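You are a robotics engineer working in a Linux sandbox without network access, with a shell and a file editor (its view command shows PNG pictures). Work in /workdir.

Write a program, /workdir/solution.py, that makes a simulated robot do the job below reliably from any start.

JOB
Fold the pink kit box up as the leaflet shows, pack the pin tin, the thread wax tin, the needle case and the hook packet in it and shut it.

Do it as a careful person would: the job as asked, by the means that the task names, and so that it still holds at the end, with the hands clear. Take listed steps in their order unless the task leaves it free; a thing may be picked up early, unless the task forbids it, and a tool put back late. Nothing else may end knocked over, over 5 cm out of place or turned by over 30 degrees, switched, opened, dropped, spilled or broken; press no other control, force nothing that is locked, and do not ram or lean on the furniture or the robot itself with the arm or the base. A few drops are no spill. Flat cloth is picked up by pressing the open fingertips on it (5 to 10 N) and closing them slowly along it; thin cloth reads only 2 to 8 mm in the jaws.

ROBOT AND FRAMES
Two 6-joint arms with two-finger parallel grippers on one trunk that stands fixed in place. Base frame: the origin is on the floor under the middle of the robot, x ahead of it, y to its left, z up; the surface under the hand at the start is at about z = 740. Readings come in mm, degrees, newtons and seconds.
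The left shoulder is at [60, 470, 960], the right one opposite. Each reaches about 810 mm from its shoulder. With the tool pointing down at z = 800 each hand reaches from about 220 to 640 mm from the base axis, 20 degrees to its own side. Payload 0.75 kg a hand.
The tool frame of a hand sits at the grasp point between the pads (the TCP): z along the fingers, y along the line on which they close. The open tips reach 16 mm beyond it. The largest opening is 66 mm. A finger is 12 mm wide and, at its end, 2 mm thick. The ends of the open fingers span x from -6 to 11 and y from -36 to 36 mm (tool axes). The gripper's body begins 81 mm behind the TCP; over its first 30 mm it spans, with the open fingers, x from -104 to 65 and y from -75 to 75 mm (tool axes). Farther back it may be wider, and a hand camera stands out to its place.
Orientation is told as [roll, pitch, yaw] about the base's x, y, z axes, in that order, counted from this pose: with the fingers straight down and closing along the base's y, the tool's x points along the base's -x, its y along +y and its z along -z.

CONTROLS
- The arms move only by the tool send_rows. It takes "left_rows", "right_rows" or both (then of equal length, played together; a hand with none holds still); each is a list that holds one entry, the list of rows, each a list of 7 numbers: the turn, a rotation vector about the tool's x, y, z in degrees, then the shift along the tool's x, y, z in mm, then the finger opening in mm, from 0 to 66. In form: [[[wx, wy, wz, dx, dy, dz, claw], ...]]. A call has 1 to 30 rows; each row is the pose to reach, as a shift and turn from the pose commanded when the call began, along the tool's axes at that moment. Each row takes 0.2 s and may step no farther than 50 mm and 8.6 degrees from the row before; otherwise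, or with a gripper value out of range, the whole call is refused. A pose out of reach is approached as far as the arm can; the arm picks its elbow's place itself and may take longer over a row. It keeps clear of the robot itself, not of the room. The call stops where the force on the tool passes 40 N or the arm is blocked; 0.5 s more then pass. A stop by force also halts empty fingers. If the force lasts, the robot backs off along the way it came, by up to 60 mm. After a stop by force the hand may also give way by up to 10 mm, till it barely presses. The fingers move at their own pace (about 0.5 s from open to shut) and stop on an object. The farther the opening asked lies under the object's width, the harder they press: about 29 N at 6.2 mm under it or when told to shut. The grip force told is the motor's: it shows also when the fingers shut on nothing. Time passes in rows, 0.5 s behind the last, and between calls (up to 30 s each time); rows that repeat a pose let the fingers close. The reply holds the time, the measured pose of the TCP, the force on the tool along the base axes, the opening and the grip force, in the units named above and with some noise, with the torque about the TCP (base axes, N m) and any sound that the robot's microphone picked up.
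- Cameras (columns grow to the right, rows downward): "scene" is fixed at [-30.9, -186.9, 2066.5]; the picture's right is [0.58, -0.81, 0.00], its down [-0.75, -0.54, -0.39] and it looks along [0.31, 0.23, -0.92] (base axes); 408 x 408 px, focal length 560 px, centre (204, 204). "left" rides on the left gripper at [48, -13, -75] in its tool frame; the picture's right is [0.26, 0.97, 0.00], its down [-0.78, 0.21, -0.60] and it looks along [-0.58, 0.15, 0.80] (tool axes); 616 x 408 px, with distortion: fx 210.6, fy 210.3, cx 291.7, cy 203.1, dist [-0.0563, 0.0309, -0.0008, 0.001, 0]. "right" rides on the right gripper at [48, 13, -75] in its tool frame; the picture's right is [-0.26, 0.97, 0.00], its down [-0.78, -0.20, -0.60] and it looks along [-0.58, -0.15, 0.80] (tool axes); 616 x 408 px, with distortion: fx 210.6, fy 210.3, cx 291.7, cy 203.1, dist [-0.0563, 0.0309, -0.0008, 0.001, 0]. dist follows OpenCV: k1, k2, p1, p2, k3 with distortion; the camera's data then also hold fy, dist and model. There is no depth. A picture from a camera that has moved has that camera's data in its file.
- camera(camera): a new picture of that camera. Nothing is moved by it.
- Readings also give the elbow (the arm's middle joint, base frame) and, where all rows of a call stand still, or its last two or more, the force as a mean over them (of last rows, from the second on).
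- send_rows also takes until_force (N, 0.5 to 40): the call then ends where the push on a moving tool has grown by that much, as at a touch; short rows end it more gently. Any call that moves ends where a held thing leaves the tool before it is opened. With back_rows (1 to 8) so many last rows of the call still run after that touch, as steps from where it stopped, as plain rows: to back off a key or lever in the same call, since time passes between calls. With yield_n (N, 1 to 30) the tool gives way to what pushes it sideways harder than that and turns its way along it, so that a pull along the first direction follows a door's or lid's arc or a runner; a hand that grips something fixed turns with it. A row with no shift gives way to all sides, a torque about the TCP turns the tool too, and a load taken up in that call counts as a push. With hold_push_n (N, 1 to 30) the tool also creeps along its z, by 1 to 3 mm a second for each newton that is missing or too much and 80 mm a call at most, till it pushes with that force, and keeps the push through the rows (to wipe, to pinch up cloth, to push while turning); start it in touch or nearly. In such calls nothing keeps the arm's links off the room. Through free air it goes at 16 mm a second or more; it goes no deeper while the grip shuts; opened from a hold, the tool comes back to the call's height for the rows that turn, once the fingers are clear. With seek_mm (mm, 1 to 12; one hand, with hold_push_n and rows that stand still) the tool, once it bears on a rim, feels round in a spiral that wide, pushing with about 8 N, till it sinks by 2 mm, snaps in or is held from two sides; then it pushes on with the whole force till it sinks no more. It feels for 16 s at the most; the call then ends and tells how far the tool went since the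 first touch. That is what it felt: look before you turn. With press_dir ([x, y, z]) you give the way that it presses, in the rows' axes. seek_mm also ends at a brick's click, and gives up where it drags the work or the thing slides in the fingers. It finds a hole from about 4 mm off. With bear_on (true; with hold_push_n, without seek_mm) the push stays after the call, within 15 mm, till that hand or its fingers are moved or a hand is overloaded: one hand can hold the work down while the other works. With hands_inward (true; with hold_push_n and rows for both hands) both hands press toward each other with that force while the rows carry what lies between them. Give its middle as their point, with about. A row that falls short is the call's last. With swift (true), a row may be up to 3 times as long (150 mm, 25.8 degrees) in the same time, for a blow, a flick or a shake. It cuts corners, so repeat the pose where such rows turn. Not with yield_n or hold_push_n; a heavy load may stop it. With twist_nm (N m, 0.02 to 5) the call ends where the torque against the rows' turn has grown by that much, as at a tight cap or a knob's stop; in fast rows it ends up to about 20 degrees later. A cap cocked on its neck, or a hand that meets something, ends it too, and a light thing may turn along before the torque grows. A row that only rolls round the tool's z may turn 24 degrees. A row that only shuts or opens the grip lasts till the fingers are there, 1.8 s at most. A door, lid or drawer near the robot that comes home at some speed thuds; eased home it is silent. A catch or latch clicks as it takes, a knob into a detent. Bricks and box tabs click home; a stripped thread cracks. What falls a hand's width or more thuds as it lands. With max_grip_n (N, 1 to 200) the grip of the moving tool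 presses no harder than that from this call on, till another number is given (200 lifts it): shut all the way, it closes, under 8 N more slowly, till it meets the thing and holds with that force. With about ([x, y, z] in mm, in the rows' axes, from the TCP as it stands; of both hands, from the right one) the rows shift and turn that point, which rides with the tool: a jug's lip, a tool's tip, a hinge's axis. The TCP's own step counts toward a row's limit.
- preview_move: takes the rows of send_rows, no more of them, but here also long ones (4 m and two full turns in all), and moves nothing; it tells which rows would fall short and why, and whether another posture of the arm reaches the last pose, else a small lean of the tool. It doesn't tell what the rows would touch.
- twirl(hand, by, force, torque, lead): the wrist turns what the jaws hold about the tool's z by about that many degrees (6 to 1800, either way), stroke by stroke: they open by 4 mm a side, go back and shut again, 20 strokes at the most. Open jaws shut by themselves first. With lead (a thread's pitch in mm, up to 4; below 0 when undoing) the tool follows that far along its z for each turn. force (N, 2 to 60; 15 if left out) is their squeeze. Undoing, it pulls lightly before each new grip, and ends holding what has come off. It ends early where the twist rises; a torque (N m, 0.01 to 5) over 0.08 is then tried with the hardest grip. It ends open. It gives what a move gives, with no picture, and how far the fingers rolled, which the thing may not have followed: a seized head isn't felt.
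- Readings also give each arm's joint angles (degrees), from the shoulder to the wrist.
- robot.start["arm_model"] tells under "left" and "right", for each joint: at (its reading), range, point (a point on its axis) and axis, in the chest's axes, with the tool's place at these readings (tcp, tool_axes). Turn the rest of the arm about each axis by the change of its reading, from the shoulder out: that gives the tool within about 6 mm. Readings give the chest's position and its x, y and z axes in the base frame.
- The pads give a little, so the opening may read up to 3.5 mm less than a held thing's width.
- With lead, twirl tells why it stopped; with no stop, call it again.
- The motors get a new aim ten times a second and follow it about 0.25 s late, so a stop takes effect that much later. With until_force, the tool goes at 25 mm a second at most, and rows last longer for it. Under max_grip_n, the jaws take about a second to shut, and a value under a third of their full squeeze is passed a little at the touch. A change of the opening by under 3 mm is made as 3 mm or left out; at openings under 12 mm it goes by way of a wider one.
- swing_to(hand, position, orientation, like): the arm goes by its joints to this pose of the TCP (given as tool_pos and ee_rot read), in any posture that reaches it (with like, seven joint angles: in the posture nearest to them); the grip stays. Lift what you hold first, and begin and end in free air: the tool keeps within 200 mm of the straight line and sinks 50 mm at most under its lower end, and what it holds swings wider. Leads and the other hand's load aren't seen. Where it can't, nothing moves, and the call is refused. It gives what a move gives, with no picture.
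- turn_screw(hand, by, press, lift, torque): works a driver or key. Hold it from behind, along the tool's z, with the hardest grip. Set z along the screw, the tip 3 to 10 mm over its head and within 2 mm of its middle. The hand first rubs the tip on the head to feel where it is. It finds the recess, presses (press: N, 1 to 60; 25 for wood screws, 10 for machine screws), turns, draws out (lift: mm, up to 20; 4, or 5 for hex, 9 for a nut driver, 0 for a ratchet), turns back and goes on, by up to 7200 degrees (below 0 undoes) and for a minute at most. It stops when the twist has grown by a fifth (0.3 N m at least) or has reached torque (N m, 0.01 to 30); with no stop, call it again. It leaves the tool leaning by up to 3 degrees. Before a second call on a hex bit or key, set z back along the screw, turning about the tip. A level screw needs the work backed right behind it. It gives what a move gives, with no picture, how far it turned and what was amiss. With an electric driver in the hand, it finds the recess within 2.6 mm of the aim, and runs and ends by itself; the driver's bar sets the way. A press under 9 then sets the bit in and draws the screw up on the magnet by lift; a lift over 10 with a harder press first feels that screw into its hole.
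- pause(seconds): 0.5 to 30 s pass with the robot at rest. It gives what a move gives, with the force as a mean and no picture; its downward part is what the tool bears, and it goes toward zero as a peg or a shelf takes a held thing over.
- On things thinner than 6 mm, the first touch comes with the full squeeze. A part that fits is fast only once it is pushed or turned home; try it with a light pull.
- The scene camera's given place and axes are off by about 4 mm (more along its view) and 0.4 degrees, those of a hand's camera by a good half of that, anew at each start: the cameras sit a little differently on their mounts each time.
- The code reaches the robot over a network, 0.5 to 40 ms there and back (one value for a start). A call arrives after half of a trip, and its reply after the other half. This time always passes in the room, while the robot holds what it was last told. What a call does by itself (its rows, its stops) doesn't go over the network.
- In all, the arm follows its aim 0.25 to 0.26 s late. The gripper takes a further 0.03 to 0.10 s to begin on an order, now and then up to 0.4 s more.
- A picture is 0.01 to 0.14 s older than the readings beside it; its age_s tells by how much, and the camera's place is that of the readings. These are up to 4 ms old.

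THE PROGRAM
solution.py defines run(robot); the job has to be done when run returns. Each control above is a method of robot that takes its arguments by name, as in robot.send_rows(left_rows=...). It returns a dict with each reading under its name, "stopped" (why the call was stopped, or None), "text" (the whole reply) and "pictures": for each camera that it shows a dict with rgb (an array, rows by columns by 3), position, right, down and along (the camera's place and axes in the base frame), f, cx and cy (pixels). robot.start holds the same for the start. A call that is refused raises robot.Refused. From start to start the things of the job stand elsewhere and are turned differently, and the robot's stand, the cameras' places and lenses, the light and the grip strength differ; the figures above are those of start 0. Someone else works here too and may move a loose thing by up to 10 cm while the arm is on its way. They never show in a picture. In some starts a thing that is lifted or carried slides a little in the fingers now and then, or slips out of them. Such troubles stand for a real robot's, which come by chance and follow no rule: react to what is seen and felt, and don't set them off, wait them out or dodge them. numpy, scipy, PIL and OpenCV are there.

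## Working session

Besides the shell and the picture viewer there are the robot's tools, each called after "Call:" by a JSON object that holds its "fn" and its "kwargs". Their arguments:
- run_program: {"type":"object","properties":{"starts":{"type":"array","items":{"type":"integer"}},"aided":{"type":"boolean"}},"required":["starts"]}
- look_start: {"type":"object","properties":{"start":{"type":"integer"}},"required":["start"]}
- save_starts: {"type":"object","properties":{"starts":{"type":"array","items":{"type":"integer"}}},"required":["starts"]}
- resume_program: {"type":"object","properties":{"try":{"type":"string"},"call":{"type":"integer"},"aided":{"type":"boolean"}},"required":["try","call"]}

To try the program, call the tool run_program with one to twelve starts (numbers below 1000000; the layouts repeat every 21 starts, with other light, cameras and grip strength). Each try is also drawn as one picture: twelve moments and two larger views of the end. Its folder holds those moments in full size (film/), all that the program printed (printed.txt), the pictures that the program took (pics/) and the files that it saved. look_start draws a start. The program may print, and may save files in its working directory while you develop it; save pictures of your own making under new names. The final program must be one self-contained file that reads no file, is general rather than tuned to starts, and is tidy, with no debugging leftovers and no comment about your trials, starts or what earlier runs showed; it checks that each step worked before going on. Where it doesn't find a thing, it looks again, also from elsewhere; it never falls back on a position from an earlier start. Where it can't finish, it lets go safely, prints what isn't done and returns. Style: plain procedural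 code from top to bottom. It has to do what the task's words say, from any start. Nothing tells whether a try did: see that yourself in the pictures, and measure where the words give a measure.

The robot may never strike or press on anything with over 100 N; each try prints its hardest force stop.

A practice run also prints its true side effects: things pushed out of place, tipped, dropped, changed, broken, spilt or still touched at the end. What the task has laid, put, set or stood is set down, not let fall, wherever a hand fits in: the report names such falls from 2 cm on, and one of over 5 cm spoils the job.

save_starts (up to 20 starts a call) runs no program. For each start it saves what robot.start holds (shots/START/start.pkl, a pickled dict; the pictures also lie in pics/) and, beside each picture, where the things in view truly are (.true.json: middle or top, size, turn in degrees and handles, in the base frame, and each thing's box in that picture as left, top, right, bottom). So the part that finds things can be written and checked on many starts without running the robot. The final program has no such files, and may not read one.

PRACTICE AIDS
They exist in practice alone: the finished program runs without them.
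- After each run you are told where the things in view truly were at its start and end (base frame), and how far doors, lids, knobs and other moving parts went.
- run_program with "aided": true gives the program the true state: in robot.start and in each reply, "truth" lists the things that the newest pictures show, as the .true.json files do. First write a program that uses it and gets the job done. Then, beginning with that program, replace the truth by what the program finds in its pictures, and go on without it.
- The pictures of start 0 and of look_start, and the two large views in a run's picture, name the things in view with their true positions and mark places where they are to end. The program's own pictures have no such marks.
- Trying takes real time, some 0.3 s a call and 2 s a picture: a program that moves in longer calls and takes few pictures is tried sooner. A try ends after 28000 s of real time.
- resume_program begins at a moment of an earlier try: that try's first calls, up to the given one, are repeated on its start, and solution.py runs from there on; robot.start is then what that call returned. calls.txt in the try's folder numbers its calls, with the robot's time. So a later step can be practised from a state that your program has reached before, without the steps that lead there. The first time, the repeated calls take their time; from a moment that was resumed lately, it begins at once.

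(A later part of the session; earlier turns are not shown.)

Call:
{"fn": "run_program", "kwargs": {"starts": [2153,2154,2155,2156,2157,2158,2159,2160,2161,2162], "aided": false}}

```text
start 2153: the program ran to its end; ended at 1100 s after 591 calls; force stops 0; side effects: none; picture: runs/119_start2153/film.png
truly, at the start (base frame, mm): pink kit box middle [360.0, -65.0, 741.0], turned 30.0 degrees; pin tin middle [544.0, 311.0, 757.0], turned -94.0 degrees; pink kit box inside top [359.0, -63.0, 743.0], turned 30.0 degrees; thread wax tin middle [539.0, 232.0, 757.0], turned -94.0 degrees; needle case middle [467.0, 277.0, 757.0], turned -90.0 degrees; hook packet middle [394.0, 282.0, 757.0], turned -99.0 degrees; pink kit box back wall middle [312.0, 18.0, 741.0], turned to -0.0 degrees (shut 90.0, open 0.0); pink kit box left back ear middle [208.0, -44.0, 741.0], turned to 0.0 degrees (shut 90.0, open 0.0); pink kit box left side middle [256.0, -126.0, 741.0], turned to 0.0 degrees (shut 90.0, open 0.0); pink kit box lid middle [266.0, 96.0, 741.0], turned to -0.0 degrees (shut 90.0, open 0.0); pink kit box left lid wing middle [169.0, 43.0, 741.0], turned to 0.0 degrees (shut 90.0, open 0.0); pink kit box front wall middle [409.0, -148.0, 741.0], turned to -0.0 degrees (shut 90.0, open 0.0); pink kit box right back ear middle [416.0, 78.0, 741.0], turned to 0.0 degrees (shut 90.0, open 0.0); pink kit box right side middle [464.0, -4.0, 741.0], turned to 0.0 degrees (shut 90.0, open 0.0); pink kit box left front ear middle [305.0, -210.0, 741.0], turned to -0.0 degrees (shut 90.0, open 0.0); pink kit box wall top middle [422.0, -171.0, 741.0], turned to -0.0 degrees (shut 90.0, open 0.0)
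truly, at the end (base frame, mm): pink kit box middle [373.0, 39.0, 741.0], turned -120.0 degrees; pink kit box inside top [374.0, 38.0, 743.0], turned -120.0 degrees; needle case middle [418.0, 59.0, 752.0], turned -121.0 degrees; hook packet middle [371.0, -16.0, 752.0], turned -120.0 degrees; notions board middle [472.0, 276.0, 744.0], turned -94.0 degrees; pink kit box wall top middle [314.0, 73.0, 790.0], turned to 87.3 degrees (shut 90.0, open 0.0); pink kit box left side middle [421.0, 122.0, 766.0], turned to 91.5 degrees (shut 90.0, open 0.0); pink kit box left lid wing middle [422.0, 115.0, 769.0], turned to 93.9 degrees (shut 90.0, open 0.0); pink kit box front wall middle [311.0, 75.0, 766.0], turned to 89.4 degrees (shut 90.0, open 0.0); pink kit box inner wall middle [317.0, 71.0, 766.0], turned to 91.9 degrees (shut 90.0, open 0.0); pink kit box lid flap middle [321.0, 69.0, 766.0], turned to 85.6 degrees (shut 90.0, open 0.0); pink kit box right side middle [325.0, -45.0, 766.0], turned to 89.6 degrees (shut 90.0, open 0.0); pink kit box right lid wing middle [331.0, -43.0, 769.0], turned to 90.9 degrees (shut 90.0, open 0.0); pink kit box lid middle [379.0, 36.0, 788.0], turned to 94.1 degrees (shut 90.0, open 0.0); pink kit box right back ear middle [397.0, -56.0, 766.0], turned to 89.4 degrees (shut 90.0, open 0.0); pink kit box left back ear middle [467.0, 64.0, 765.0], turned to 89.5 degrees (shut 90.0, open 0.0)
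truly, parts that move: pink kit box back wall turns from 90 (shut) to 0 (open) degrees: -0 at the start, -1.5 to 90.6 on the way, 87.5 at the end; pink kit box left back ear turns from 90 (shut) to 0 (open) degrees: 0 at the start, -11.6 to 146.5 on the way, 89.5 at the end; pink kit box left side turns from 90 (shut) to 0 (open) degrees: 0 at the start, 0 to 140.1 on the way, 91.5 at the end; pink kit box lid turns from 90 (shut) to 0 (open) degrees: -0 at the start, -0.2 to 94.3 on the way, 94.1 at the end; pink kit box left lid wing turns from 90 (shut) to 0 (open) degrees: 0 at the start, 0 to 161.9 on the way, 93.9 at the end; pink kit box front wall turns from 90 (shut) to 0 (open) degrees: -0 at the start, -0 to 90.7 on the way, 89.4 at the end; pink kit box right back ear turns from 90 (shut) to 0 (open) degrees: 0 at the start, -7 to 140.3 on the way, 89.4 at the end; pink kit box right side turns from 90 (shut) to 0 (open) degrees: 0 at the start, 0 to 137.9 on the way, 89.6 at the end
The box is folded, packed and shut.

start 2154: the program ran to its end; ended at 1132 s after 618 calls; force stops 0; side effects: none; picture: runs/119_start2154/film.png
truly, at the start (base frame, mm): pink kit box middle [364.0, -96.0, 741.0], turned 25.0 degrees; pin tin middle [531.0, 312.0, 757.0], turned -103.0 degrees; pink kit box inside top [363.0, -95.0, 743.0], turned 25.0 degrees; thread wax tin middle [514.0, 234.0, 757.0], turned -103.0 degrees; needle case middle [449.0, 289.0, 757.0], turned -99.0 degrees; hook packet middle [378.0, 305.0, 757.0], turned -108.0 degrees; pink kit box back wall middle [323.0, -9.0, 741.0], turned to -0.0 degrees (shut 90.0, open 0.0); pink kit box right back ear middle [433.0, 41.0, 741.0], turned to 0.0 degrees (shut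 90.0, open 0.0); pink kit box lid middle [285.0, 73.0, 741.0], turned to -0.0 degrees (shut 90.0, open 0.0); pink kit box right side middle [473.0, -45.0, 741.0], turned to 0.0 degrees (shut 90.0, open 0.0); pink kit box left back ear middle [214.0, -61.0, 741.0], turned to 0.0 degrees (shut 90.0, open 0.0); pink kit box left side middle [255.0, -147.0, 741.0], turned to 0.0 degrees (shut 90.0, open 0.0); pink kit box front wall middle [404.0, -183.0, 741.0], turned to -0.0 degrees (shut 90.0, open 0.0); pink kit box right lid wing middle [384.0, 122.0, 741.0], turned to 0.0 degrees (shut 90.0, open 0.0); pink kit box left lid wing middle [184.0, 29.0, 741.0], turned to 0.0 degrees (shut 90.0, open 0.0); pink kit box wall top middle [416.0, -208.0, 741.0], turned to -0.0 degrees (shut 90.0, open 0.0)
truly, at the end (base frame, mm): pink kit box middle [364.0, 36.0, 741.0], turned -121.0 degrees; pink kit box inside top [366.0, 35.0, 743.0], turned -121.0 degrees; needle case middle [407.0, 53.0, 752.0], turned -121.0 degrees; hook packet middle [361.0, -19.0, 752.0], turned -121.0 degrees; notions board middle [454.0, 288.0, 744.0], turned -103.0 degrees; pink kit box wall top middle [306.0, 71.0, 790.0], turned to 88.2 degrees (shut 90.0, open 0.0); pink kit box left side middle [414.0, 118.0, 766.0], turned to 90.3 degrees (shut 90.0, open 0.0); pink kit box left lid wing middle [414.0, 110.0, 770.0], turned to 96.9 degrees (shut 90.0, open 0.0); pink kit box front wall middle [303.0, 73.0, 766.0], turned to 89.4 degrees (shut 90.0, open 0.0); pink kit box inner wall middle [309.0, 69.0, 766.0], turned to 90.9 degrees (shut 90.0, open 0.0); pink kit box lid flap middle [313.0, 67.0, 767.0], turned to 85.9 degrees (shut 90.0, open 0.0); pink kit box right side middle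 [314.0, -47.0, 766.0], turned to 89.6 degrees (shut 90.0, open 0.0); pink kit box right lid wing middle [321.0, -44.0, 770.0], turned to 94.0 degrees (shut 90.0, open 0.0); pink kit box right back ear middle [387.0, -59.0, 766.0], turned to 89.4 degrees (shut 90.0, open 0.0); pink kit box lid middle [370.0, 32.0, 788.0], turned to 93.8 degrees (shut 90.0, open 0.0); pink kit box left back ear middle [459.0, 60.0, 765.0], turned to 89.4 degrees (shut 90.0, open 0.0)
truly, parts that move: pink kit box back wall turns from 90 (shut) to 0 (open) degrees: -0 at the start, -2.9 to 90.6 on the way, 87.5 at the end; pink kit box right back ear turns from 90 (shut) to 0 (open) degrees: 0 at the start, -4.3 to 141.7 on the way, 89.4 at the end; pink kit box lid turns from 90 (shut) to 0 (open) degrees: -0 at the start, -0.3 to 93.8 on the way, 93.8 at the end; pink kit box right side turns from 90 (shut) to 0 (open) degrees: 0 at the start, 0 to 136.6 on the way, 89.6 at the end; pink kit box left back ear turns from 90 (shut) to 0 (open) degrees: 0 at the start, -18 to 141.4 on the way, 89.4 at the end; pink kit box left side turns from 90 (shut) to 0 (open) degrees: 0 at the start, 0 to 142.7 on the way, 90.3 at the end; pink kit box front wall turns from 90 (shut) to 0 (open) degrees: -0 at the start, -0 to 90.7 on the way, 89.4 at the end; pink kit box right lid wing turns from 90 (shut) to 0 (open) degrees: 0 at the start, 0 to 162 on the way, 94 at the end
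The box is folded, packed and shut.

start 2155: the program ran to its end; ended at 1057 s after 547 calls; force stops 0; side effects: none; picture: runs/119_start2155/film.png
truly, at the start (base frame, mm): pink kit box middle [432.0, -74.0, 741.0], turned 12.0 degrees; pin tin middle [533.0, 376.0, 757.0], turned -85.0 degrees; pink kit box inside top [432.0, -73.0, 743.0], turned 12.0 degrees; thread wax tin middle [540.0, 296.0, 757.0], turned -85.0 degrees; needle case middle [462.0, 329.0, 757.0], turned -81.0 degrees; hook packet middle [389.0, 322.0, 757.0], turned -90.0 degrees; pink kit box left back ear middle [294.0, -7.0, 741.0], turned to 0.0 degrees (shut 90.0, open 0.0); pink kit box left lid wing middle [285.0, 87.0, 741.0], turned to 0.0 degrees (shut 90.0, open 0.0); pink kit box back wall middle [412.0, 19.0, 741.0], turned to -0.0 degrees (shut 90.0, open 0.0); pink kit box lid middle [393.0, 108.0, 741.0], turned to 0.0 degrees (shut 90.0, open 0.0); pink kit box left side middle [314.0, -100.0, 741.0], turned to 0.0 degrees (shut 90.0, open 0.0); pink kit box lid flap middle [375.0, 192.0, 741.0], turned to 0.0 degrees (shut 90.0, open 0.0); pink kit box left front ear middle [335.0, -195.0, 741.0], turned to -0.0 degrees (shut 90.0, open 0.0); pink kit box right lid wing middle [500.0, 134.0, 741.0], turned to 0.0 degrees (shut 90.0, open 0.0); pink kit box right back ear middle [530.0, 44.0, 741.0], turned to 0.0 degrees (shut 90.0, open 0.0); notions board middle [467.0, 329.0, 744.0], turned -85.0 degrees
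truly, at the end (base frame, mm): pink kit box middle [360.0, 30.0, 741.0], turned -122.0 degrees; pink kit box inside top [362.0, 29.0, 743.0], turned -122.0 degrees; needle case middle [402.0, 42.0, 752.0], turned -122.0 degrees; hook packet middle [356.0, -25.0, 752.0], turned -122.0 degrees; notions board middle [467.0, 329.0, 744.0], turned -85.0 degrees; pink kit box wall top middle [302.0, 65.0, 790.0], turned to 87.3 degrees (shut 90.0, open 0.0); pink kit box left side middle [410.0, 111.0, 766.0], turned to 91.2 degrees (shut 90.0, open 0.0); pink kit box left lid wing middle [411.0, 104.0, 769.0], turned to 96.3 degrees (shut 90.0, open 0.0); pink kit box front wall middle [299.0, 67.0, 766.0], turned to 89.4 degrees (shut 90.0, open 0.0); pink kit box inner wall middle [305.0, 63.0, 766.0], turned to 91.8 degrees (shut 90.0, open 0.0); pink kit box lid flap middle [309.0, 61.0, 766.0], turned to 85.4 degrees (shut 90.0, open 0.0); pink kit box right side middle [310.0, -53.0, 766.0], turned to 90.1 degrees (shut 90.0, open 0.0); pink kit box right lid wing middle [317.0, -50.0, 769.0], turned to 94.5 degrees (shut 90.0, open 0.0); pink kit box right back ear middle [382.0, -65.0, 765.0], turned to 89.4 degrees (shut 90.0, open 0.0); pink kit box lid middle [366.0, 26.0, 787.0], turned to 94.3 degrees (shut 90.0, open 0.0); pink kit box left back ear middle [455.0, 53.0, 765.0], turned to 89.5 degrees (shut 90.0, open 0.0)
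truly, parts that move: pink kit box left back ear turns from 90 (shut) to 0 (open) degrees: 0 at the start, -16.3 to 144.2 on the way, 89.5 at the end; pink kit box left lid wing turns from 90 (shut) to 0 (open) degrees: 0 at the start, 0 to 165.5 on the way, 96.3 at the end; pink kit box back wall turns from 90 (shut) to 0 (open) degrees: -0 at the start, -3.3 to 90.7 on the way, 87.5 at the end; pink kit box lid turns from 90 (shut) to 0 (open) degrees: 0 at the start, -0.2 to 94.3 on the way, 94.3 at the end; pink kit box left side turns from 90 (shut) to 0 (open) degrees: 0 at the start, 0 to 142.1 on the way, 91.2 at the end; pink kit box lid flap turns from 90 (shut) to 0 (open) degrees: 0 at the start, 0 to 125.9 on the way, 85.4 at the end; pink kit box left front ear turns from 90 (shut) to 0 (open) degrees: -0 at the start, -16.4 to 141.5 on the way, 89.6 at the end; pink kit box right lid wing turns from 90 (shut) to 0 (open) degrees: 0 at the start, 0 to 162.6 on the way, 94.5 at the end
The box is folded, packed and shut.

start 2156: the program ran to its end; ended at 1193 s after 636 calls; force stops 0; side effects: none; picture: runs/119_start2156/film.png
truly, at the start (base frame, mm): pink kit box middle [400.0, -66.0, 741.0], turned -165.0 degrees; pin tin middle [528.0, 294.0, 757.0], turned -94.0 degrees; pink kit box inside top [401.0, -67.0, 743.0], turned -165.0 degrees; thread wax tin middle [523.0, 214.0, 757.0], turned -94.0 degrees; needle case middle [451.0, 259.0, 757.0], turned -90.0 degrees; hook packet middle [378.0, 263.0, 757.0], turned -99.0 degrees; pink kit box front wall middle [376.0, 27.0, 741.0], turned to -0.0 degrees (shut 90.0, open 0.0); pink kit box wall top middle [368.0, 53.0, 741.0], turned to -0.0 degrees (shut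 90.0, open 0.0); pink kit box right front ear middle [259.0, -3.0, 741.0], turned to -0.0 degrees (shut 90.0, open 0.0); pink kit box right side middle [284.0, -97.0, 741.0], turned to 0.0 degrees (shut 90.0, open 0.0); pink kit box inner wall middle [361.0, 79.0, 741.0], turned to -0.0 degrees (shut 90.0, open 0.0); pink kit box back wall middle [425.0, -158.0, 741.0], turned to -0.0 degrees (shut 90.0, open 0.0); pink kit box left front ear middle [491.0, 60.0, 741.0], turned to -0.0 degrees (shut 90.0, open 0.0); pink kit box left side middle [517.0, -34.0, 741.0], turned to 0.0 degrees (shut 90.0, open 0.0); pink kit box right back ear middle [309.0, -189.0, 741.0], turned to 0.0 degrees (shut 90.0, open 0.0); pink kit box left back ear middle [542.0, -126.0, 741.0], turned to 0.0 degrees (shut 90.0, open 0.0)
truly, at the end (base frame, mm): pink kit box middle [358.0, 41.0, 741.0], turned -121.0 degrees; pink kit box inside top [360.0, 40.0, 743.0], turned -121.0 degrees; needle case middle [401.0, 61.0, 752.0], turned -121.0 degrees; hook packet middle [357.0, -14.0, 752.0], turned -121.0 degrees; notions board middle [456.0, 258.0, 744.0], turned -94.0 degrees; pink kit box wall top middle [300.0, 76.0, 790.0], turned to 87.2 degrees (shut 90.0, open 0.0); pink kit box left side middle [408.0, 124.0, 766.0], turned to 89.6 degrees (shut 90.0, open 0.0); pink kit box left lid wing middle [409.0, 116.0, 770.0], turned to 95.1 degrees (shut 90.0, open 0.0); pink kit box front wall middle [297.0, 77.0, 766.0], turned to 89.4 degrees (shut 90.0, open 0.0); pink kit box inner wall middle [303.0, 74.0, 766.0], turned to 92.0 degrees (shut 90.0, open 0.0); pink kit box lid flap middle [307.0, 72.0, 767.0], turned to 86.1 degrees (shut 90.0, open 0.0); pink kit box right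 lid wing middle [315.0, -40.0, 770.0], turned to 92.1 degrees (shut 90.0, open 0.0); pink kit box right side middle [309.0, -42.0, 766.0], turned to 91.5 degrees (shut 90.0, open 0.0); pink kit box right back ear middle [382.0, -54.0, 765.0], turned to 89.5 degrees (shut 90.0, open 0.0); pink kit box lid middle [364.0, 37.0, 788.0], turned to 93.6 degrees (shut 90.0, open 0.0); pink kit box left back ear middle [453.0, 65.0, 766.0], turned to 89.4 degrees (shut 90.0, open 0.0)
truly, parts that move: pink kit box front wall turns from 90 (shut) to 0 (open) degrees: -0 at the start, -1.7 to 91 on the way, 89.4 at the end; pink kit box wall top turns from 90 (shut) to 0 (open) degrees: -0 at the start, -0.1 to 88.7 on the way, 87.2 at the end; pink kit box right front ear turns from 90 (shut) to 0 (open) degrees: -0 at the start, -17.3 to 141.5 on the way, 89.6 at the end; pink kit box right side turns from 90 (shut) to 0 (open) degrees: 0 at the start, 0 to 142.4 on the way, 91.5 at the end; pink kit box inner wall turns from 90 (shut) to 0 (open) degrees: -0 at the start, -0 to 137.5 on the way, 92 at the end; pink kit box back wall turns from 90 (shut) to 0 (open) degrees: -0 at the start, -1.1 to 90.7 on the way, 87.4 at the end; pink kit box left front ear turns from 90 (shut) to 0 (open) degrees: -0 at the start, -4.9 to 141.5 on the way, 89.6 at the end; pink kit box left side turns from 90 (shut) to 0 (open) degrees: 0 at the start, 0 to 136.9 on the way, 89.6 at the end
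Trying again to pack the thread wax tin: stopped in row 7 (left hand): the held thing left the tool; the commanded pose is now the measured one.
The box is folded, packed and shut.

start 2157: the program ran to its end; ended at 1129 s after 631 calls; force stops 0; side effects: none; picture: runs/119_start2157/film.png
truly, at the start (base frame, mm): pink kit box middle [354.0, -61.0, 741.0], turned 23.0 degrees; pin tin middle [535.0, 327.0, 757.0], turned -89.0 degrees; pink kit box inside top [354.0, -59.0, 743.0], turned 23.0 degrees; thread wax tin middle [536.0, 248.0, 757.0], turned -89.0 degrees; needle case middle [461.0, 286.0, 757.0], turned -85.0 degrees; hook packet middle [388.0, 285.0, 757.0], turned -94.0 degrees; pink kit box back wall middle [317.0, 28.0, 741.0], turned to -0.0 degrees (shut 90.0, open 0.0); pink kit box left back ear middle [206.0, -20.0, 741.0], turned to 0.0 degrees (shut 90.0, open 0.0); pink kit box left side middle [243.0, -108.0, 741.0], turned to 0.0 degrees (shut 90.0, open 0.0); pink kit box lid middle [281.0, 111.0, 741.0], turned to -0.0 degrees (shut 90.0, open 0.0); pink kit box left lid wing middle [179.0, 70.0, 741.0], turned to 0.0 degrees (shut 90.0, open 0.0); pink kit box front wall middle [392.0, -149.0, 741.0], turned to -0.0 degrees (shut 90.0, open 0.0); pink kit box left front ear middle [282.0, -197.0, 741.0], turned to -0.0 degrees (shut 90.0, open 0.0); pink kit box right back ear middle [428.0, 74.0, 741.0], turned to 0.0 degrees (shut 90.0, open 0.0); pink kit box right side middle [465.0, -13.0, 741.0], turned to 0.0 degrees (shut 90.0, open 0.0); pink kit box wall top middle [402.0, -174.0, 741.0], turned to -0.0 degrees (shut 90.0, open 0.0)
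truly, at the end (base frame, mm): pink kit box middle [370.0, 33.0, 741.0], turned -121.0 degrees; pink kit box inside top [372.0, 32.0, 743.0], turned -121.0 degrees; needle case middle [416.0, 45.0, 752.0], turned -120.0 degrees; hook packet middle [370.0, -27.0, 752.0], turned -121.0 degrees; notions board middle [472.0, 291.0, 744.0], turned -89.0 degrees; pink kit box wall top middle [312.0, 68.0, 790.0], turned to 87.1 degrees (shut 90.0, open 0.0); pink kit box left side middle [420.0, 114.0, 766.0], turned to 91.6 degrees (shut 90.0, open 0.0); pink kit box left lid wing middle [421.0, 108.0, 770.0], turned to 94.3 degrees (shut 90.0, open 0.0); pink kit box front wall middle [309.0, 70.0, 766.0], turned to 89.4 degrees (shut 90.0, open 0.0); pink kit box inner wall middle [315.0, 66.0, 766.0], turned to 92.1 degrees (shut 90.0, open 0.0); pink kit box lid flap middle [319.0, 64.0, 768.0], turned to 86.2 degrees (shut 90.0, open 0.0); pink kit box right side middle [320.0, -50.0, 766.0], turned to 90.1 degrees (shut 90.0, open 0.0); pink kit box right lid wing middle [327.0, -47.0, 770.0], turned to 94.4 degrees (shut 90.0, open 0.0); pink kit box right back ear middle [393.0, -62.0, 765.0], turned to 89.4 degrees (shut 90.0, open 0.0); pink kit box lid middle [376.0, 29.0, 788.0], turned to 93.5 degrees (shut 90.0, open 0.0); pink kit box left back ear middle [465.0, 56.0, 765.0], turned to 89.5 degrees (shut 90.0, open 0.0)
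truly, parts that move: pink kit box back wall turns from 90 (shut) to 0 (open) degrees: -0 at the start, -1.1 to 90.7 on the way, 87.4 at the end; pink kit box left back ear turns from 90 (shut) to 0 (open) degrees: 0 at the start, -12.4 to 148.3 on the way, 89.5 at the end; pink kit box left side turns from 90 (shut) to 0 (open) degrees: 0 at the start, 0 to 140.5 on the way, 91.6 at the end; pink kit box lid turns from 90 (shut) to 0 (open) degrees: -0 at the start, -0.3 to 93.7 on the way, 93.5 at the end; pink kit box left lid wing turns from 90 (shut) to 0 (open) degrees: 0 at the start, 0 to 162 on the way, 94.3 at the end; pink kit box front wall turns from 90 (shut) to 0 (open) degrees: -0 at the start, -0 to 90.7 on the way, 89.4 at the end; pink kit box left front ear turns from 90 (shut) to 0 (open) degrees: -0 at the start, -12.4 to 141.9 on the way, 89.6 at the end; pink kit box right back ear turns from 90 (shut) to 0 (open) degrees: 0 at the start, -2.8 to 142.7 on the way, 89.4 at the end
The box is folded, packed and shut.

start 2158: the program ran to its end; ended at 1143 s after 616 calls; force stops 0; side effects: none; picture: runs/119_start2158/film.png
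truly, at the start (base frame, mm): pink kit box middle [392.0, -114.0, 741.0], turned 10.0 degrees; pin tin middle [516.0, 343.0, 757.0], turned -76.0 degrees; pink kit box inside top [392.0, -112.0, 743.0], turned 10.0 degrees; thread wax tin middle [536.0, 265.0, 757.0], turned -76.0 degrees; needle case middle [453.0, 285.0, 757.0], turned -72.0 degrees; hook packet middle [383.0, 267.0, 757.0], turned -81.0 degrees; pink kit box back wall middle [376.0, -19.0, 741.0], turned to -0.0 degrees (shut 90.0, open 0.0); pink kit box lid middle [360.0, 70.0, 741.0], turned to 0.0 degrees (shut 90.0, open 0.0); pink kit box left back ear middle [257.0, -41.0, 741.0], turned to 0.0 degrees (shut 90.0, open 0.0); pink kit box left lid wing middle [251.0, 54.0, 741.0], turned to 0.0 degrees (shut 90.0, open 0.0); pink kit box right back ear middle [495.0, 1.0, 741.0], turned to 0.0 degrees (shut 90.0, open 0.0); pink kit box right lid wing middle [468.0, 92.0, 741.0], turned to 0.0 degrees (shut 90.0, open 0.0); pink kit box left side middle [274.0, -134.0, 741.0], turned to 0.0 degrees (shut 90.0, open 0.0); pink kit box lid flap middle [345.0, 155.0, 741.0], turned to 0.0 degrees (shut 90.0, open 0.0); pink kit box right side middle [511.0, -93.0, 741.0], turned to 0.0 degrees (shut 90.0, open 0.0); pink kit box front wall middle [409.0, -208.0, 741.0], turned to -0.0 degrees (shut 90.0, open 0.0)
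truly, at the end (base frame, mm): pink kit box middle [363.0, 34.0, 741.0], turned -121.0 degrees; pink kit box inside top [365.0, 33.0, 743.0], turned -121.0 degrees; needle case middle [406.0, 51.0, 752.0], turned -121.0 degrees; hook packet middle [361.0, -19.0, 752.0], turned -121.0 degrees; notions board middle [458.0, 287.0, 744.0], turned -76.0 degrees; pink kit box wall top middle [304.0, 69.0, 790.0], turned to 87.0 degrees (shut 90.0, open 0.0); pink kit box left side middle [412.0, 117.0, 766.0], turned to 91.2 degrees (shut 90.0, open 0.0); pink kit box left lid wing middle [413.0, 110.0, 768.0], turned to 95.1 degrees (shut 90.0, open 0.0); pink kit box front wall middle [301.0, 71.0, 766.0], turned to 89.4 degrees (shut 90.0, open 0.0); pink kit box inner wall middle [307.0, 67.0, 766.0], turned to 92.1 degrees (shut 90.0, open 0.0); pink kit box lid flap middle [311.0, 65.0, 764.0], turned to 84.8 degrees (shut 90.0, open 0.0); pink kit box right side middle [314.0, -49.0, 766.0], turned to 89.7 degrees (shut 90.0, open 0.0); pink kit box right lid wing middle [321.0, -47.0, 768.0], turned to 93.2 degrees (shut 90.0, open 0.0); pink kit box right back ear middle [387.0, -61.0, 766.0], turned to 89.4 degrees (shut 90.0, open 0.0); pink kit box lid middle [369.0, 31.0, 787.0], turned to 94.9 degrees (shut 90.0, open 0.0); pink kit box left back ear middle [457.0, 59.0, 765.0], turned to 89.5 degrees (shut 90.0, open 0.0)
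truly, parts that move: pink kit box back wall turns from 90 (shut) to 0 (open) degrees: -0 at the start, -0.8 to 90.6 on the way, 87.5 at the end; pink kit box lid turns from 90 (shut) to 0 (open) degrees: 0 at the start, -0.1 to 94.9 on the way, 94.9 at the end; pink kit box left back ear turns from 90 (shut) to 0 (open) degrees: 0 at the start, -17.3 to 147.9 on the way, 89.5 at the end; pink kit box left lid wing turns from 90 (shut) to 0 (open) degrees: 0 at the start, 0 to 164 on the way, 95.1 at the end; pink kit box right back ear turns from 90 (shut) to 0 (open) degrees: 0 at the start, -4.9 to 143.7 on the way, 89.4 at the end; pink kit box right lid wing turns from 90 (shut) to 0 (open) degrees: 0 at the start, 0 to 161 on the way, 93.2 at the end; pink kit box left side turns from 90 (shut) to 0 (open) degrees: 0 at the start, 0 to 142.4 on the way, 91.2 at the end; pink kit box lid flap turns from 90 (shut) to 0 (open) degrees: 0 at the start, 0 to 116.7 on the way, 84.8 at the end
The box is folded, packed and shut.

start 2159: the program ran to its end; ended at 1049 s after 559 calls; force stops 0; side effects: none; picture: runs/119_start2159/film.png
truly, at the start (base frame, mm): pink kit box middle [455.0, -78.0, 741.0], turned 5.0 degrees; pin tin middle [507.0, 344.0, 757.0], turned -90.0 degrees; pink kit box inside top [455.0, -76.0, 743.0], turned 5.0 degrees; thread wax tin middle [507.0, 264.0, 757.0], turned -90.0 degrees; needle case middle [432.0, 305.0, 757.0], turned -86.0 degrees; hook packet middle [359.0, 305.0, 757.0], turned -95.0 degrees; pink kit box left side middle [335.0, -89.0, 741.0], turned to 0.0 degrees (shut 90.0, open 0.0); pink kit box left back ear middle [327.0, 6.0, 741.0], turned to 0.0 degrees (shut 90.0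, open 0.0); pink kit box back wall middle [447.0, 17.0, 741.0], turned to -0.0 degrees (shut 90.0, open 0.0); pink kit box left front ear middle [344.0, -186.0, 741.0], turned to -0.0 degrees (shut 90.0, open 0.0); pink kit box left lid wing middle [328.0, 100.0, 741.0], turned to 0.0 degrees (shut 90.0, open 0.0); pink kit box front wall middle [464.0, -173.0, 741.0], turned to -0.0 degrees (shut 90.0, open 0.0); pink kit box lid middle [438.0, 108.0, 741.0], turned to 0.0 degrees (shut 90.0, open 0.0); pink kit box wall top middle [467.0, -201.0, 741.0], turned to -0.0 degrees (shut 90.0, open 0.0); pink kit box inner wall middle [469.0, -227.0, 741.0], turned to 0.0 degrees (shut 90.0, open 0.0); pink kit box right side middle [576.0, -67.0, 741.0], turned to 0.0 degrees (shut 90.0, open 0.0)
truly, at the end (base frame, mm): pink kit box middle [371.0, 29.0, 741.0], turned -121.0 degrees; pink kit box inside top [373.0, 28.0, 743.0], turned -121.0 degrees; needle case middle [414.0, 45.0, 752.0], turned -121.0 degrees; hook packet middle [368.0, -25.0, 752.0], turned -122.0 degrees; notions board middle [437.0, 305.0, 744.0], turned -90.0 degrees; pink kit box wall top middle [313.0, 64.0, 790.0], turned to 88.8 degrees (shut 90.0, open 0.0); pink kit box left side middle [421.0, 111.0, 766.0], turned to 91.3 degrees (shut 90.0, open 0.0); pink kit box left lid wing middle [422.0, 103.0, 769.0], turned to 95.0 degrees (shut 90.0, open 0.0); pink kit box front wall middle [310.0, 66.0, 766.0], turned to 89.4 degrees (shut 90.0, open 0.0); pink kit box inner wall middle [316.0, 62.0, 766.0], turned to 90.3 degrees (shut 90.0, open 0.0); pink kit box lid flap middle [320.0, 60.0, 765.0], turned to 85.0 degrees (shut 90.0, open 0.0); pink kit box right side middle [321.0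, -54.0, 766.0], turned to 89.7 degrees (shut 90.0, open 0.0); pink kit box right lid wing middle [328.0, -51.0, 769.0], turned to 96.2 degrees (shut 90.0, open 0.0); pink kit box right back ear middle [393.0, -66.0, 766.0], turned to 89.4 degrees (shut 90.0, open 0.0); pink kit box lid middle [377.0, 25.0, 787.0], turned to 94.7 degrees (shut 90.0, open 0.0); pink kit box left back ear middle [465.0, 52.0, 765.0], turned to 89.5 degrees (shut 90.0, open 0.0)
truly, parts that move: pink kit box left side turns from 90 (shut) to 0 (open) degrees: 0 at the start, 0 to 143.8 on the way, 91.3 at the end; pink kit box left back ear turns from 90 (shut) to 0 (open) degrees: 0 at the start, -21.3 to 147.5 on the way, 89.5 at the end; pink kit box back wall turns from 90 (shut) to 0 (open) degrees: -0 at the start, -0.9 to 90.6 on the way, 87.5 at the end; pink kit box left front ear turns from 90 (shut) to 0 (open) degrees: -0 at the start, -21.3 to 141.6 on the way, 89.6 at the end; pink kit box left lid wing turns from 90 (shut) to 0 (open) degrees: 0 at the start, 0 to 163.3 on the way, 95 at the end; pink kit box front wall turns from 90 (shut) to 0 (open) degrees: -0 at the start, -0 to 90.7 on the way, 89.4 at the end; pink kit box lid turns from 90 (shut) to 0 (open) degrees: 0 at the start, -0.6 to 94.7 on the way, 94.7 at the end; pink kit box wall top turns from 90 (shut) to 0 (open) degrees: -0 at the start, -0.4 to 89.4 on the way, 88.8 at the end
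The box is folded, packed and shut.

start 2160: the program ran to its end; ended at 1091 s after 603 calls; force stops 0; side effects: none; picture: runs/119_start2160/film.png
truly, at the start (base frame, mm): pink kit box middle [368.0, -98.0, 741.0], turned -7.0 degrees; pin tin middle [533.0, 332.0, 757.0], turned -91.0 degrees; pink kit box inside top [368.0, -96.0, 743.0], turned -7.0 degrees; thread wax tin middle [531.0, 252.0, 757.0], turned -91.0 degrees; needle case middle [457.0, 294.0, 757.0], turned -87.0 degrees; hook packet middle [384.0, 295.0, 757.0], turned -96.0 degrees; pink kit box back wall middle [379.0, -3.0, 741.0], turned to -0.0 degrees (shut 90.0, open 0.0); pink kit box left side middle [248.0, -84.0, 741.0], turned to 0.0 degrees (shut 90.0, open 0.0); pink kit box front wall middle [356.0, -193.0, 741.0], turned to -0.0 degrees (shut 90.0, open 0.0); pink kit box left back ear middle [259.0, 11.0, 741.0], turned to 0.0 degrees (shut 90.0, open 0.0); pink kit box wall top middle [353.0, -220.0, 741.0], turned to -0.0 degrees (shut 90.0, open 0.0); pink kit box right side middle [487.0, -112.0, 741.0], turned to 0.0 degrees (shut 90.0, open 0.0); pink kit box left front ear middle [236.0, -180.0, 741.0], turned to -0.0 degrees (shut 90.0, open 0.0); pink kit box right back ear middle [498.0, -18.0, 741.0], turned to 0.0 degrees (shut 90.0, open 0.0); pink kit box lid middle [390.0, 87.0, 741.0], turned to 0.0 degrees (shut 90.0, open 0.0); pink kit box inner wall middle [350.0, -247.0, 741.0], turned to 0.0 degrees (shut 90.0, open 0.0)
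truly, at the end (base frame, mm): pink kit box middle [367.0, 35.0, 741.0], turned -120.0 degrees; pink kit box inside top [368.0, 34.0, 743.0], turned -120.0 degrees; needle case middle [410.0, 54.0, 752.0], turned -121.0 degrees; hook packet middle [366.0, -22.0, 752.0], turned -120.0 degrees; notions board middle [462.0, 293.0, 744.0], turned -91.0 degrees; pink kit box wall top middle [308.0, 69.0, 790.0], turned to 87.5 degrees (shut 90.0, open 0.0); pink kit box left side middle [415.0, 118.0, 766.0], turned to 91.2 degrees (shut 90.0, open 0.0); pink kit box left lid wing middle [416.0, 111.0, 770.0], turned to 94.5 degrees (shut 90.0, open 0.0); pink kit box front wall middle [305.0, 71.0, 766.0], turned to 89.4 degrees (shut 90.0, open 0.0); pink kit box inner wall middle [311.0, 68.0, 766.0], turned to 91.6 degrees (shut 90.0, open 0.0); pink kit box lid flap middle [315.0, 65.0, 767.0], turned to 86.1 degrees (shut 90.0, open 0.0); pink kit box right side middle [318.0, -49.0, 766.0], turned to 89.6 degrees (shut 90.0, open 0.0); pink kit box right lid wing middle [325.0, -45.0, 770.0], turned to 95.2 degrees (shut 90.0, open 0.0); pink kit box right back ear middle [391.0, -60.0, 766.0], turned to 89.4 degrees (shut 90.0, open 0.0); pink kit box lid middle [373.0, 32.0, 788.0], turned to 93.6 degrees (shut 90.0, open 0.0); pink kit box left back ear middle [461.0, 60.0, 765.0], turned to 89.5 degrees (shut 90.0, open 0.0)
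truly, parts that move: pink kit box back wall turns from 90 (shut) to 0 (open) degrees: -0 at the start, -1.1 to 90.7 on the way, 87.4 at the end; pink kit box left side turns from 90 (shut) to 0 (open) degrees: 0 at the start, 0 to 140.3 on the way, 91.2 at the end; pink kit box front wall turns from 90 (shut) to 0 (open) degrees: -0 at the start, -0 to 90.7 on the way, 89.4 at the end; pink kit box left back ear turns from 90 (shut) to 0 (open) degrees: 0 at the start, -12 to 148.8 on the way, 89.5 at the end; pink kit box wall top turns from 90 (shut) to 0 (open) degrees: -0 at the start, -0.8 to 90.5 on the way, 87.5 at the end; pink kit box right side turns from 90 (shut) to 0 (open) degrees: 0 at the start, 0 to 137.6 on the way, 89.6 at the end; pink kit box left front ear turns from 90 (shut) to 0 (open) degrees: -0 at the start, -12 to 141.6 on the way, 89.6 at the end; pink kit box right back ear turns from 90 (shut) to 0 (open) degrees: 0 at the start, -6.4 to 142 on the way, 89.4 at the end
The box is folded, packed and shut.

start 2161: the program ran to its end; ended at 1143 s after 627 calls; force stops 0; side effects: none; picture: runs/119_start2161/film.png
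truly, at the start (base frame, mm): pink kit box middle [340.0, -52.0, 741.0], turned 26.0 degrees; pin tin middle [504.0, 346.0, 757.0], turned -90.0 degrees; pink kit box inside top [340.0, -50.0, 743.0], turned 26.0 degrees; thread wax tin middle [505.0, 266.0, 757.0], turned -90.0 degrees; needle case middle [429.0, 306.0, 757.0], turned -86.0 degrees; hook packet middle [356.0, 306.0, 757.0], turned -95.0 degrees; pink kit box back wall middle [298.0, 34.0, 741.0], turned to -0.0 degrees (shut 90.0, open 0.0); pink kit box left back ear middle [190.0, -20.0, 741.0], turned to 0.0 degrees (shut 90.0, open 0.0); pink kit box lid middle [258.0, 115.0, 741.0], turned to -0.0 degrees (shut 90.0, open 0.0); pink kit box left side middle [232.0, -105.0, 741.0], turned to 0.0 degrees (shut 90.0, open 0.0); pink kit box right back ear middle [406.0, 87.0, 741.0], turned to 0.0 degrees (shut 90.0, open 0.0); pink kit box left lid wing middle [158.0, 69.0, 741.0], turned to 0.0 degrees (shut 90.0, open 0.0); pink kit box right side middle [449.0, 2.0, 741.0], turned to 0.0 degrees (shut 90.0, open 0.0); pink kit box right lid wing middle [355.0, 167.0, 741.0], turned to 0.0 degrees (shut 90.0, open 0.0); pink kit box front wall middle [383.0, -138.0, 741.0], turned to -0.0 degrees (shut 90.0, open 0.0); notions board middle [434.0, 306.0, 744.0], turned -90.0 degrees
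truly, at the end (base frame, mm): pink kit box middle [371.0, 37.0, 741.0], turned -121.0 degrees; pink kit box inside top [373.0, 37.0, 743.0], turned -121.0 degrees; needle case middle [415.0, 54.0, 752.0], turned -121.0 degrees; hook packet middle [370.0, -18.0, 752.0], turned -121.0 degrees; notions board middle [436.0, 307.0, 744.0], turned -90.0 degrees; pink kit box wall top middle [312.0, 72.0, 790.0], turned to 89.3 degrees (shut 90.0, open 0.0); pink kit box left side middle [421.0, 120.0, 766.0], turned to 90.0 degrees (shut 90.0, open 0.0); pink kit box left lid wing middle [421.0, 112.0, 769.0], turned to 96.2 degrees (shut 90.0, open 0.0); pink kit box front wall middle [310.0, 74.0, 766.0], turned to 89.4 degrees (shut 90.0, open 0.0); pink kit box inner wall middle [316.0, 71.0, 766.0], turned to 89.9 degrees (shut 90.0, open 0.0); pink kit box lid flap middle [320.0, 68.0, 765.0], turned to 85.2 degrees (shut 90.0, open 0.0); pink kit box right side middle [322.0, -46.0, 766.0], turned to 89.7 degrees (shut 90.0, open 0.0); pink kit box right lid wing middle [329.0, -43.0, 769.0], turned to 93.5 degrees (shut 90.0, open 0.0); pink kit box right back ear middle [395.0, -57.0, 766.0], turned to 89.4 degrees (shut 90.0, open 0.0); pink kit box lid middle [377.0, 34.0, 787.0], turned to 94.5 degrees (shut 90.0, open 0.0); pink kit box left back ear middle [466.0, 62.0, 765.0], turned to 89.4 degrees (shut 90.0, open 0.0)
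truly, parts that move: pink kit box back wall turns from 90 (shut) to 0 (open) degrees: -0 at the start, -2.4 to 90.6 on the way, 87.5 at the end; pink kit box left back ear turns from 90 (shut) to 0 (open) degrees: 0 at the start, -17.2 to 145.1 on the way, 89.4 at the end; pink kit box lid turns from 90 (shut) to 0 (open) degrees: -0 at the start, -0.1 to 94.5 on the way, 94.5 at the end; pink kit box left side turns from 90 (shut) to 0 (open) degrees: 0 at the start, 0 to 142.4 on the way, 90 at the end; pink kit box right back ear turns from 90 (shut) to 0 (open) degrees: 0 at the start, -4.2 to 145 on the way, 89.4 at the end; pink kit box left lid wing turns from 90 (shut) to 0 (open) degrees: 0 at the start, 0 to 165.8 on the way, 96.2 at the end; pink kit box right side turns from 90 (shut) to 0 (open) degrees: 0 at the start, 0 to 136.5 on the way, 89.7 at the end; pink kit box right lid wing turns from 90 (shut) to 0 (open) degrees: 0 at the start, 0 to 161.4 on the way, 93.5 at the end
Trying again to click the inner wall down: the wall top did not close over the ears.
The box is folded, packed and shut.

start 2162: the program ran to its end; ended at 1049 s after 567 calls; force stops 0; side effects: none; picture: runs/119_start2162/film.png
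truly, at the start (base frame, mm): pink kit box middle [435.0, -79.0, 741.0], turned 0.0 degrees; pin tin middle [537.0, 334.0, 757.0], turned -98.0 degrees; pink kit box inside top [435.0, -78.0, 743.0], turned 0.0 degrees; thread wax tin middle [525.0, 254.0, 757.0], turned -98.0 degrees; needle case middle [457.0, 305.0, 757.0], turned -94.0 degrees; hook packet middle [384.0, 315.0, 757.0], turned -103.0 degrees; pink kit box left back ear middle [315.0, 16.0, 741.0], turned to 0.0 degrees (shut 90.0, open 0.0); pink kit box left side middle [315.0, -79.0, 741.0], turned to 0.0 degrees (shut 90.0, open 0.0); pink kit box left lid wing middle [326.0, 110.0, 741.0], turned to 0.0 degrees (shut 90.0, open 0.0); pink kit box back wall middle [435.0, 16.0, 741.0], turned to -0.0 degrees (shut 90.0, open 0.0); pink kit box left front ear middle [315.0, -177.0, 741.0], turned to -0.0 degrees (shut 90.0, open 0.0); pink kit box lid middle [436.0, 107.0, 741.0], turned to 0.0 degrees (shut 90.0, open 0.0); pink kit box front wall middle [435.0, -175.0, 741.0], turned to -0.0 degrees (shut 90.0, open 0.0); pink kit box wall top middle [435.0, -203.0, 741.0], turned to -0.0 degrees (shut 90.0, open 0.0); pink kit box lid flap middle [436.0, 193.0, 741.0], turned to 0.0 degrees (shut 90.0, open 0.0); pink kit box right back ear middle [556.0, 15.0, 741.0], turned to 0.0 degrees (shut 90.0, open 0.0)
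truly, at the end (base frame, mm): pink kit box middle [373.0, 37.0, 741.0], turned -121.0 degrees; pink kit box inside top [374.0, 37.0, 743.0], turned -121.0 degrees; needle case middle [418.0, 56.0, 752.0], turned -122.0 degrees; hook packet middle [373.0, -17.0, 752.0], turned -121.0 degrees; notions board middle [462.0, 304.0, 744.0], turned -98.0 degrees; pink kit box wall top middle [314.0, 73.0, 790.0], turned to 88.2 degrees (shut 90.0, open 0.0); pink kit box left side middle [423.0, 120.0, 766.0], turned to 90.5 degrees (shut 90.0, open 0.0); pink kit box left lid wing middle [424.0, 113.0, 769.0], turned to 93.8 degrees (shut 90.0, open 0.0); pink kit box front wall middle [311.0, 75.0, 766.0], turned to 89.4 degrees (shut 90.0, open 0.0); pink kit box inner wall middle [317.0, 71.0, 766.0], turned to 90.9 degrees (shut 90.0, open 0.0); pink kit box lid flap middle [321.0, 69.0, 766.0], turned to 85.5 degrees (shut 90.0, open 0.0); pink kit box right side middle [322.0, -45.0, 766.0], turned to 89.6 degrees (shut 90.0, open 0.0); pink kit box right lid wing middle [329.0, -43.0, 769.0], turned to 92.8 degrees (shut 90.0, open 0.0); pink kit box right back ear middle [395.0, -58.0, 766.0], turned to 89.4 degrees (shut 90.0, open 0.0); pink kit box lid middle [379.0, 34.0, 788.0], turned to 94.2 degrees (shut 90.0, open 0.0); pink kit box left back ear middle [467.0, 61.0, 765.0], turned to 89.4 degrees (shut 90.0, open 0.0)
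truly, parts that move: pink kit box left back ear turns from 90 (shut) to 0 (open) degrees: 0 at the start, -17.2 to 144.9 on the way, 89.4 at the end; pink kit box left side turns from 90 (shut) to 0 (open) degrees: 0 at the start, 0 to 142.4 on the way, 90.5 at the end; pink kit box left lid wing turns from 90 (shut) to 0 (open) degrees: 0 at the start, 0 to 161.6 on the way, 93.8 at the end; pink kit box back wall turns from 90 (shut) to 0 (open) degrees: -0 at the start, -3.2 to 90.6 on the way, 87.5 at the end; pink kit box left front ear turns from 90 (shut) to 0 (open) degrees: -0 at the start, -17.2 to 141.7 on the way, 89.6 at the end; pink kit box lid turns from 90 (shut) to 0 (open) degrees: 0 at the start, -0.2 to 94.2 on the way, 94.2 at the end; pink kit box front wall turns from 90 (shut) to 0 (open) degrees: -0 at the start, -0 to 90.7 on the way, 89.4 at the end; pink kit box wall top turns from 90 (shut) to 0 (open) degrees: -0 at the start, -0.6 to 89.4 on the way, 88.2 at the end
The box is folded, packed and shut.
```

```bash
cd /workdir && cmp solution.py bak/final_119.py && cmp solution.py runs/119_start2162/solution.py && echo intact && python3 -m py_compile solution.py && grep -nE "truth|TRUTH|open\(|pickle|imwrite|\.save\(|np\.load|\b(say|tell|peek|checkpoint)\(" solution.py; grep -n "print(" solution.py; python3 - <<'E'
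from PIL import Image, ImageDraw
import glob,os
ds=sorted(glob.glob('runs/119_*'))
im=Image.new('RGB',(360*5,(300+360)*2))
for i,d in enumerate(ds):
    pics=sorted((f for f in os.listdir(d+'/pics') if f.endswith('.png')),key=lambda f:int(f.split('_')[0]))
    x,y=(i%5)*360,(i//5)*660
    im.paste(Image.open(d+'/pics/'+pics[-4]).convert('RGB').crop((150,20,510,320)),(x,y))
    im.paste(Image.open(d+'/pics/'+pics[-1]).convert('RGB').resize((360,360)),(x,y+300))
    ImageDraw.Draw(im).text((x+4,y+4),d[-4:]+' '+pics[-4],fill=(0,255,255))
im.save('view/ends119.png')
d='runs/119_start2156/pics/'
pics=sorted((f for f in os.listdir(d) if f.endswith('.png')),key=lambda f:int(f.split('_')[0]))
k=[i for i,f in enumerate(pics) if 'scene' in f][-2]
sel=pics[k-3:k+5]; im=Image.new('RGB',(462*4,306*2))
for i,f in enumerate(sel):
    a=Image.open(d+f).convert('RGB'); a.thumbnail((462,306)); im.paste(a,((i%4)*462,(i//4)*306)); ImageDraw.Draw(im).text(((i%4)*462+4,(i//4)*306+4),f,fill=(0,255,255))
im.save('view/slip2156.png')
E
```

```text
intact
641:def footprint(name, yaw):
676:        outline = footprint(name, yaw)
701:    outline = footprint(name, yaw)
2013:        corners = (footprint(name, yaw) + (foot - b)[:2]) @ B[:2, :2]
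2289:                print(f"Trying again to {step.what}: {reason}.")
2313:        print("The box is folded, packed and shut.")
2315:        print(f"Stopped: {trouble}. Not done: {'; '.join(left_to_do)}.")
2319:    print("The hands could not be cleared.")
```

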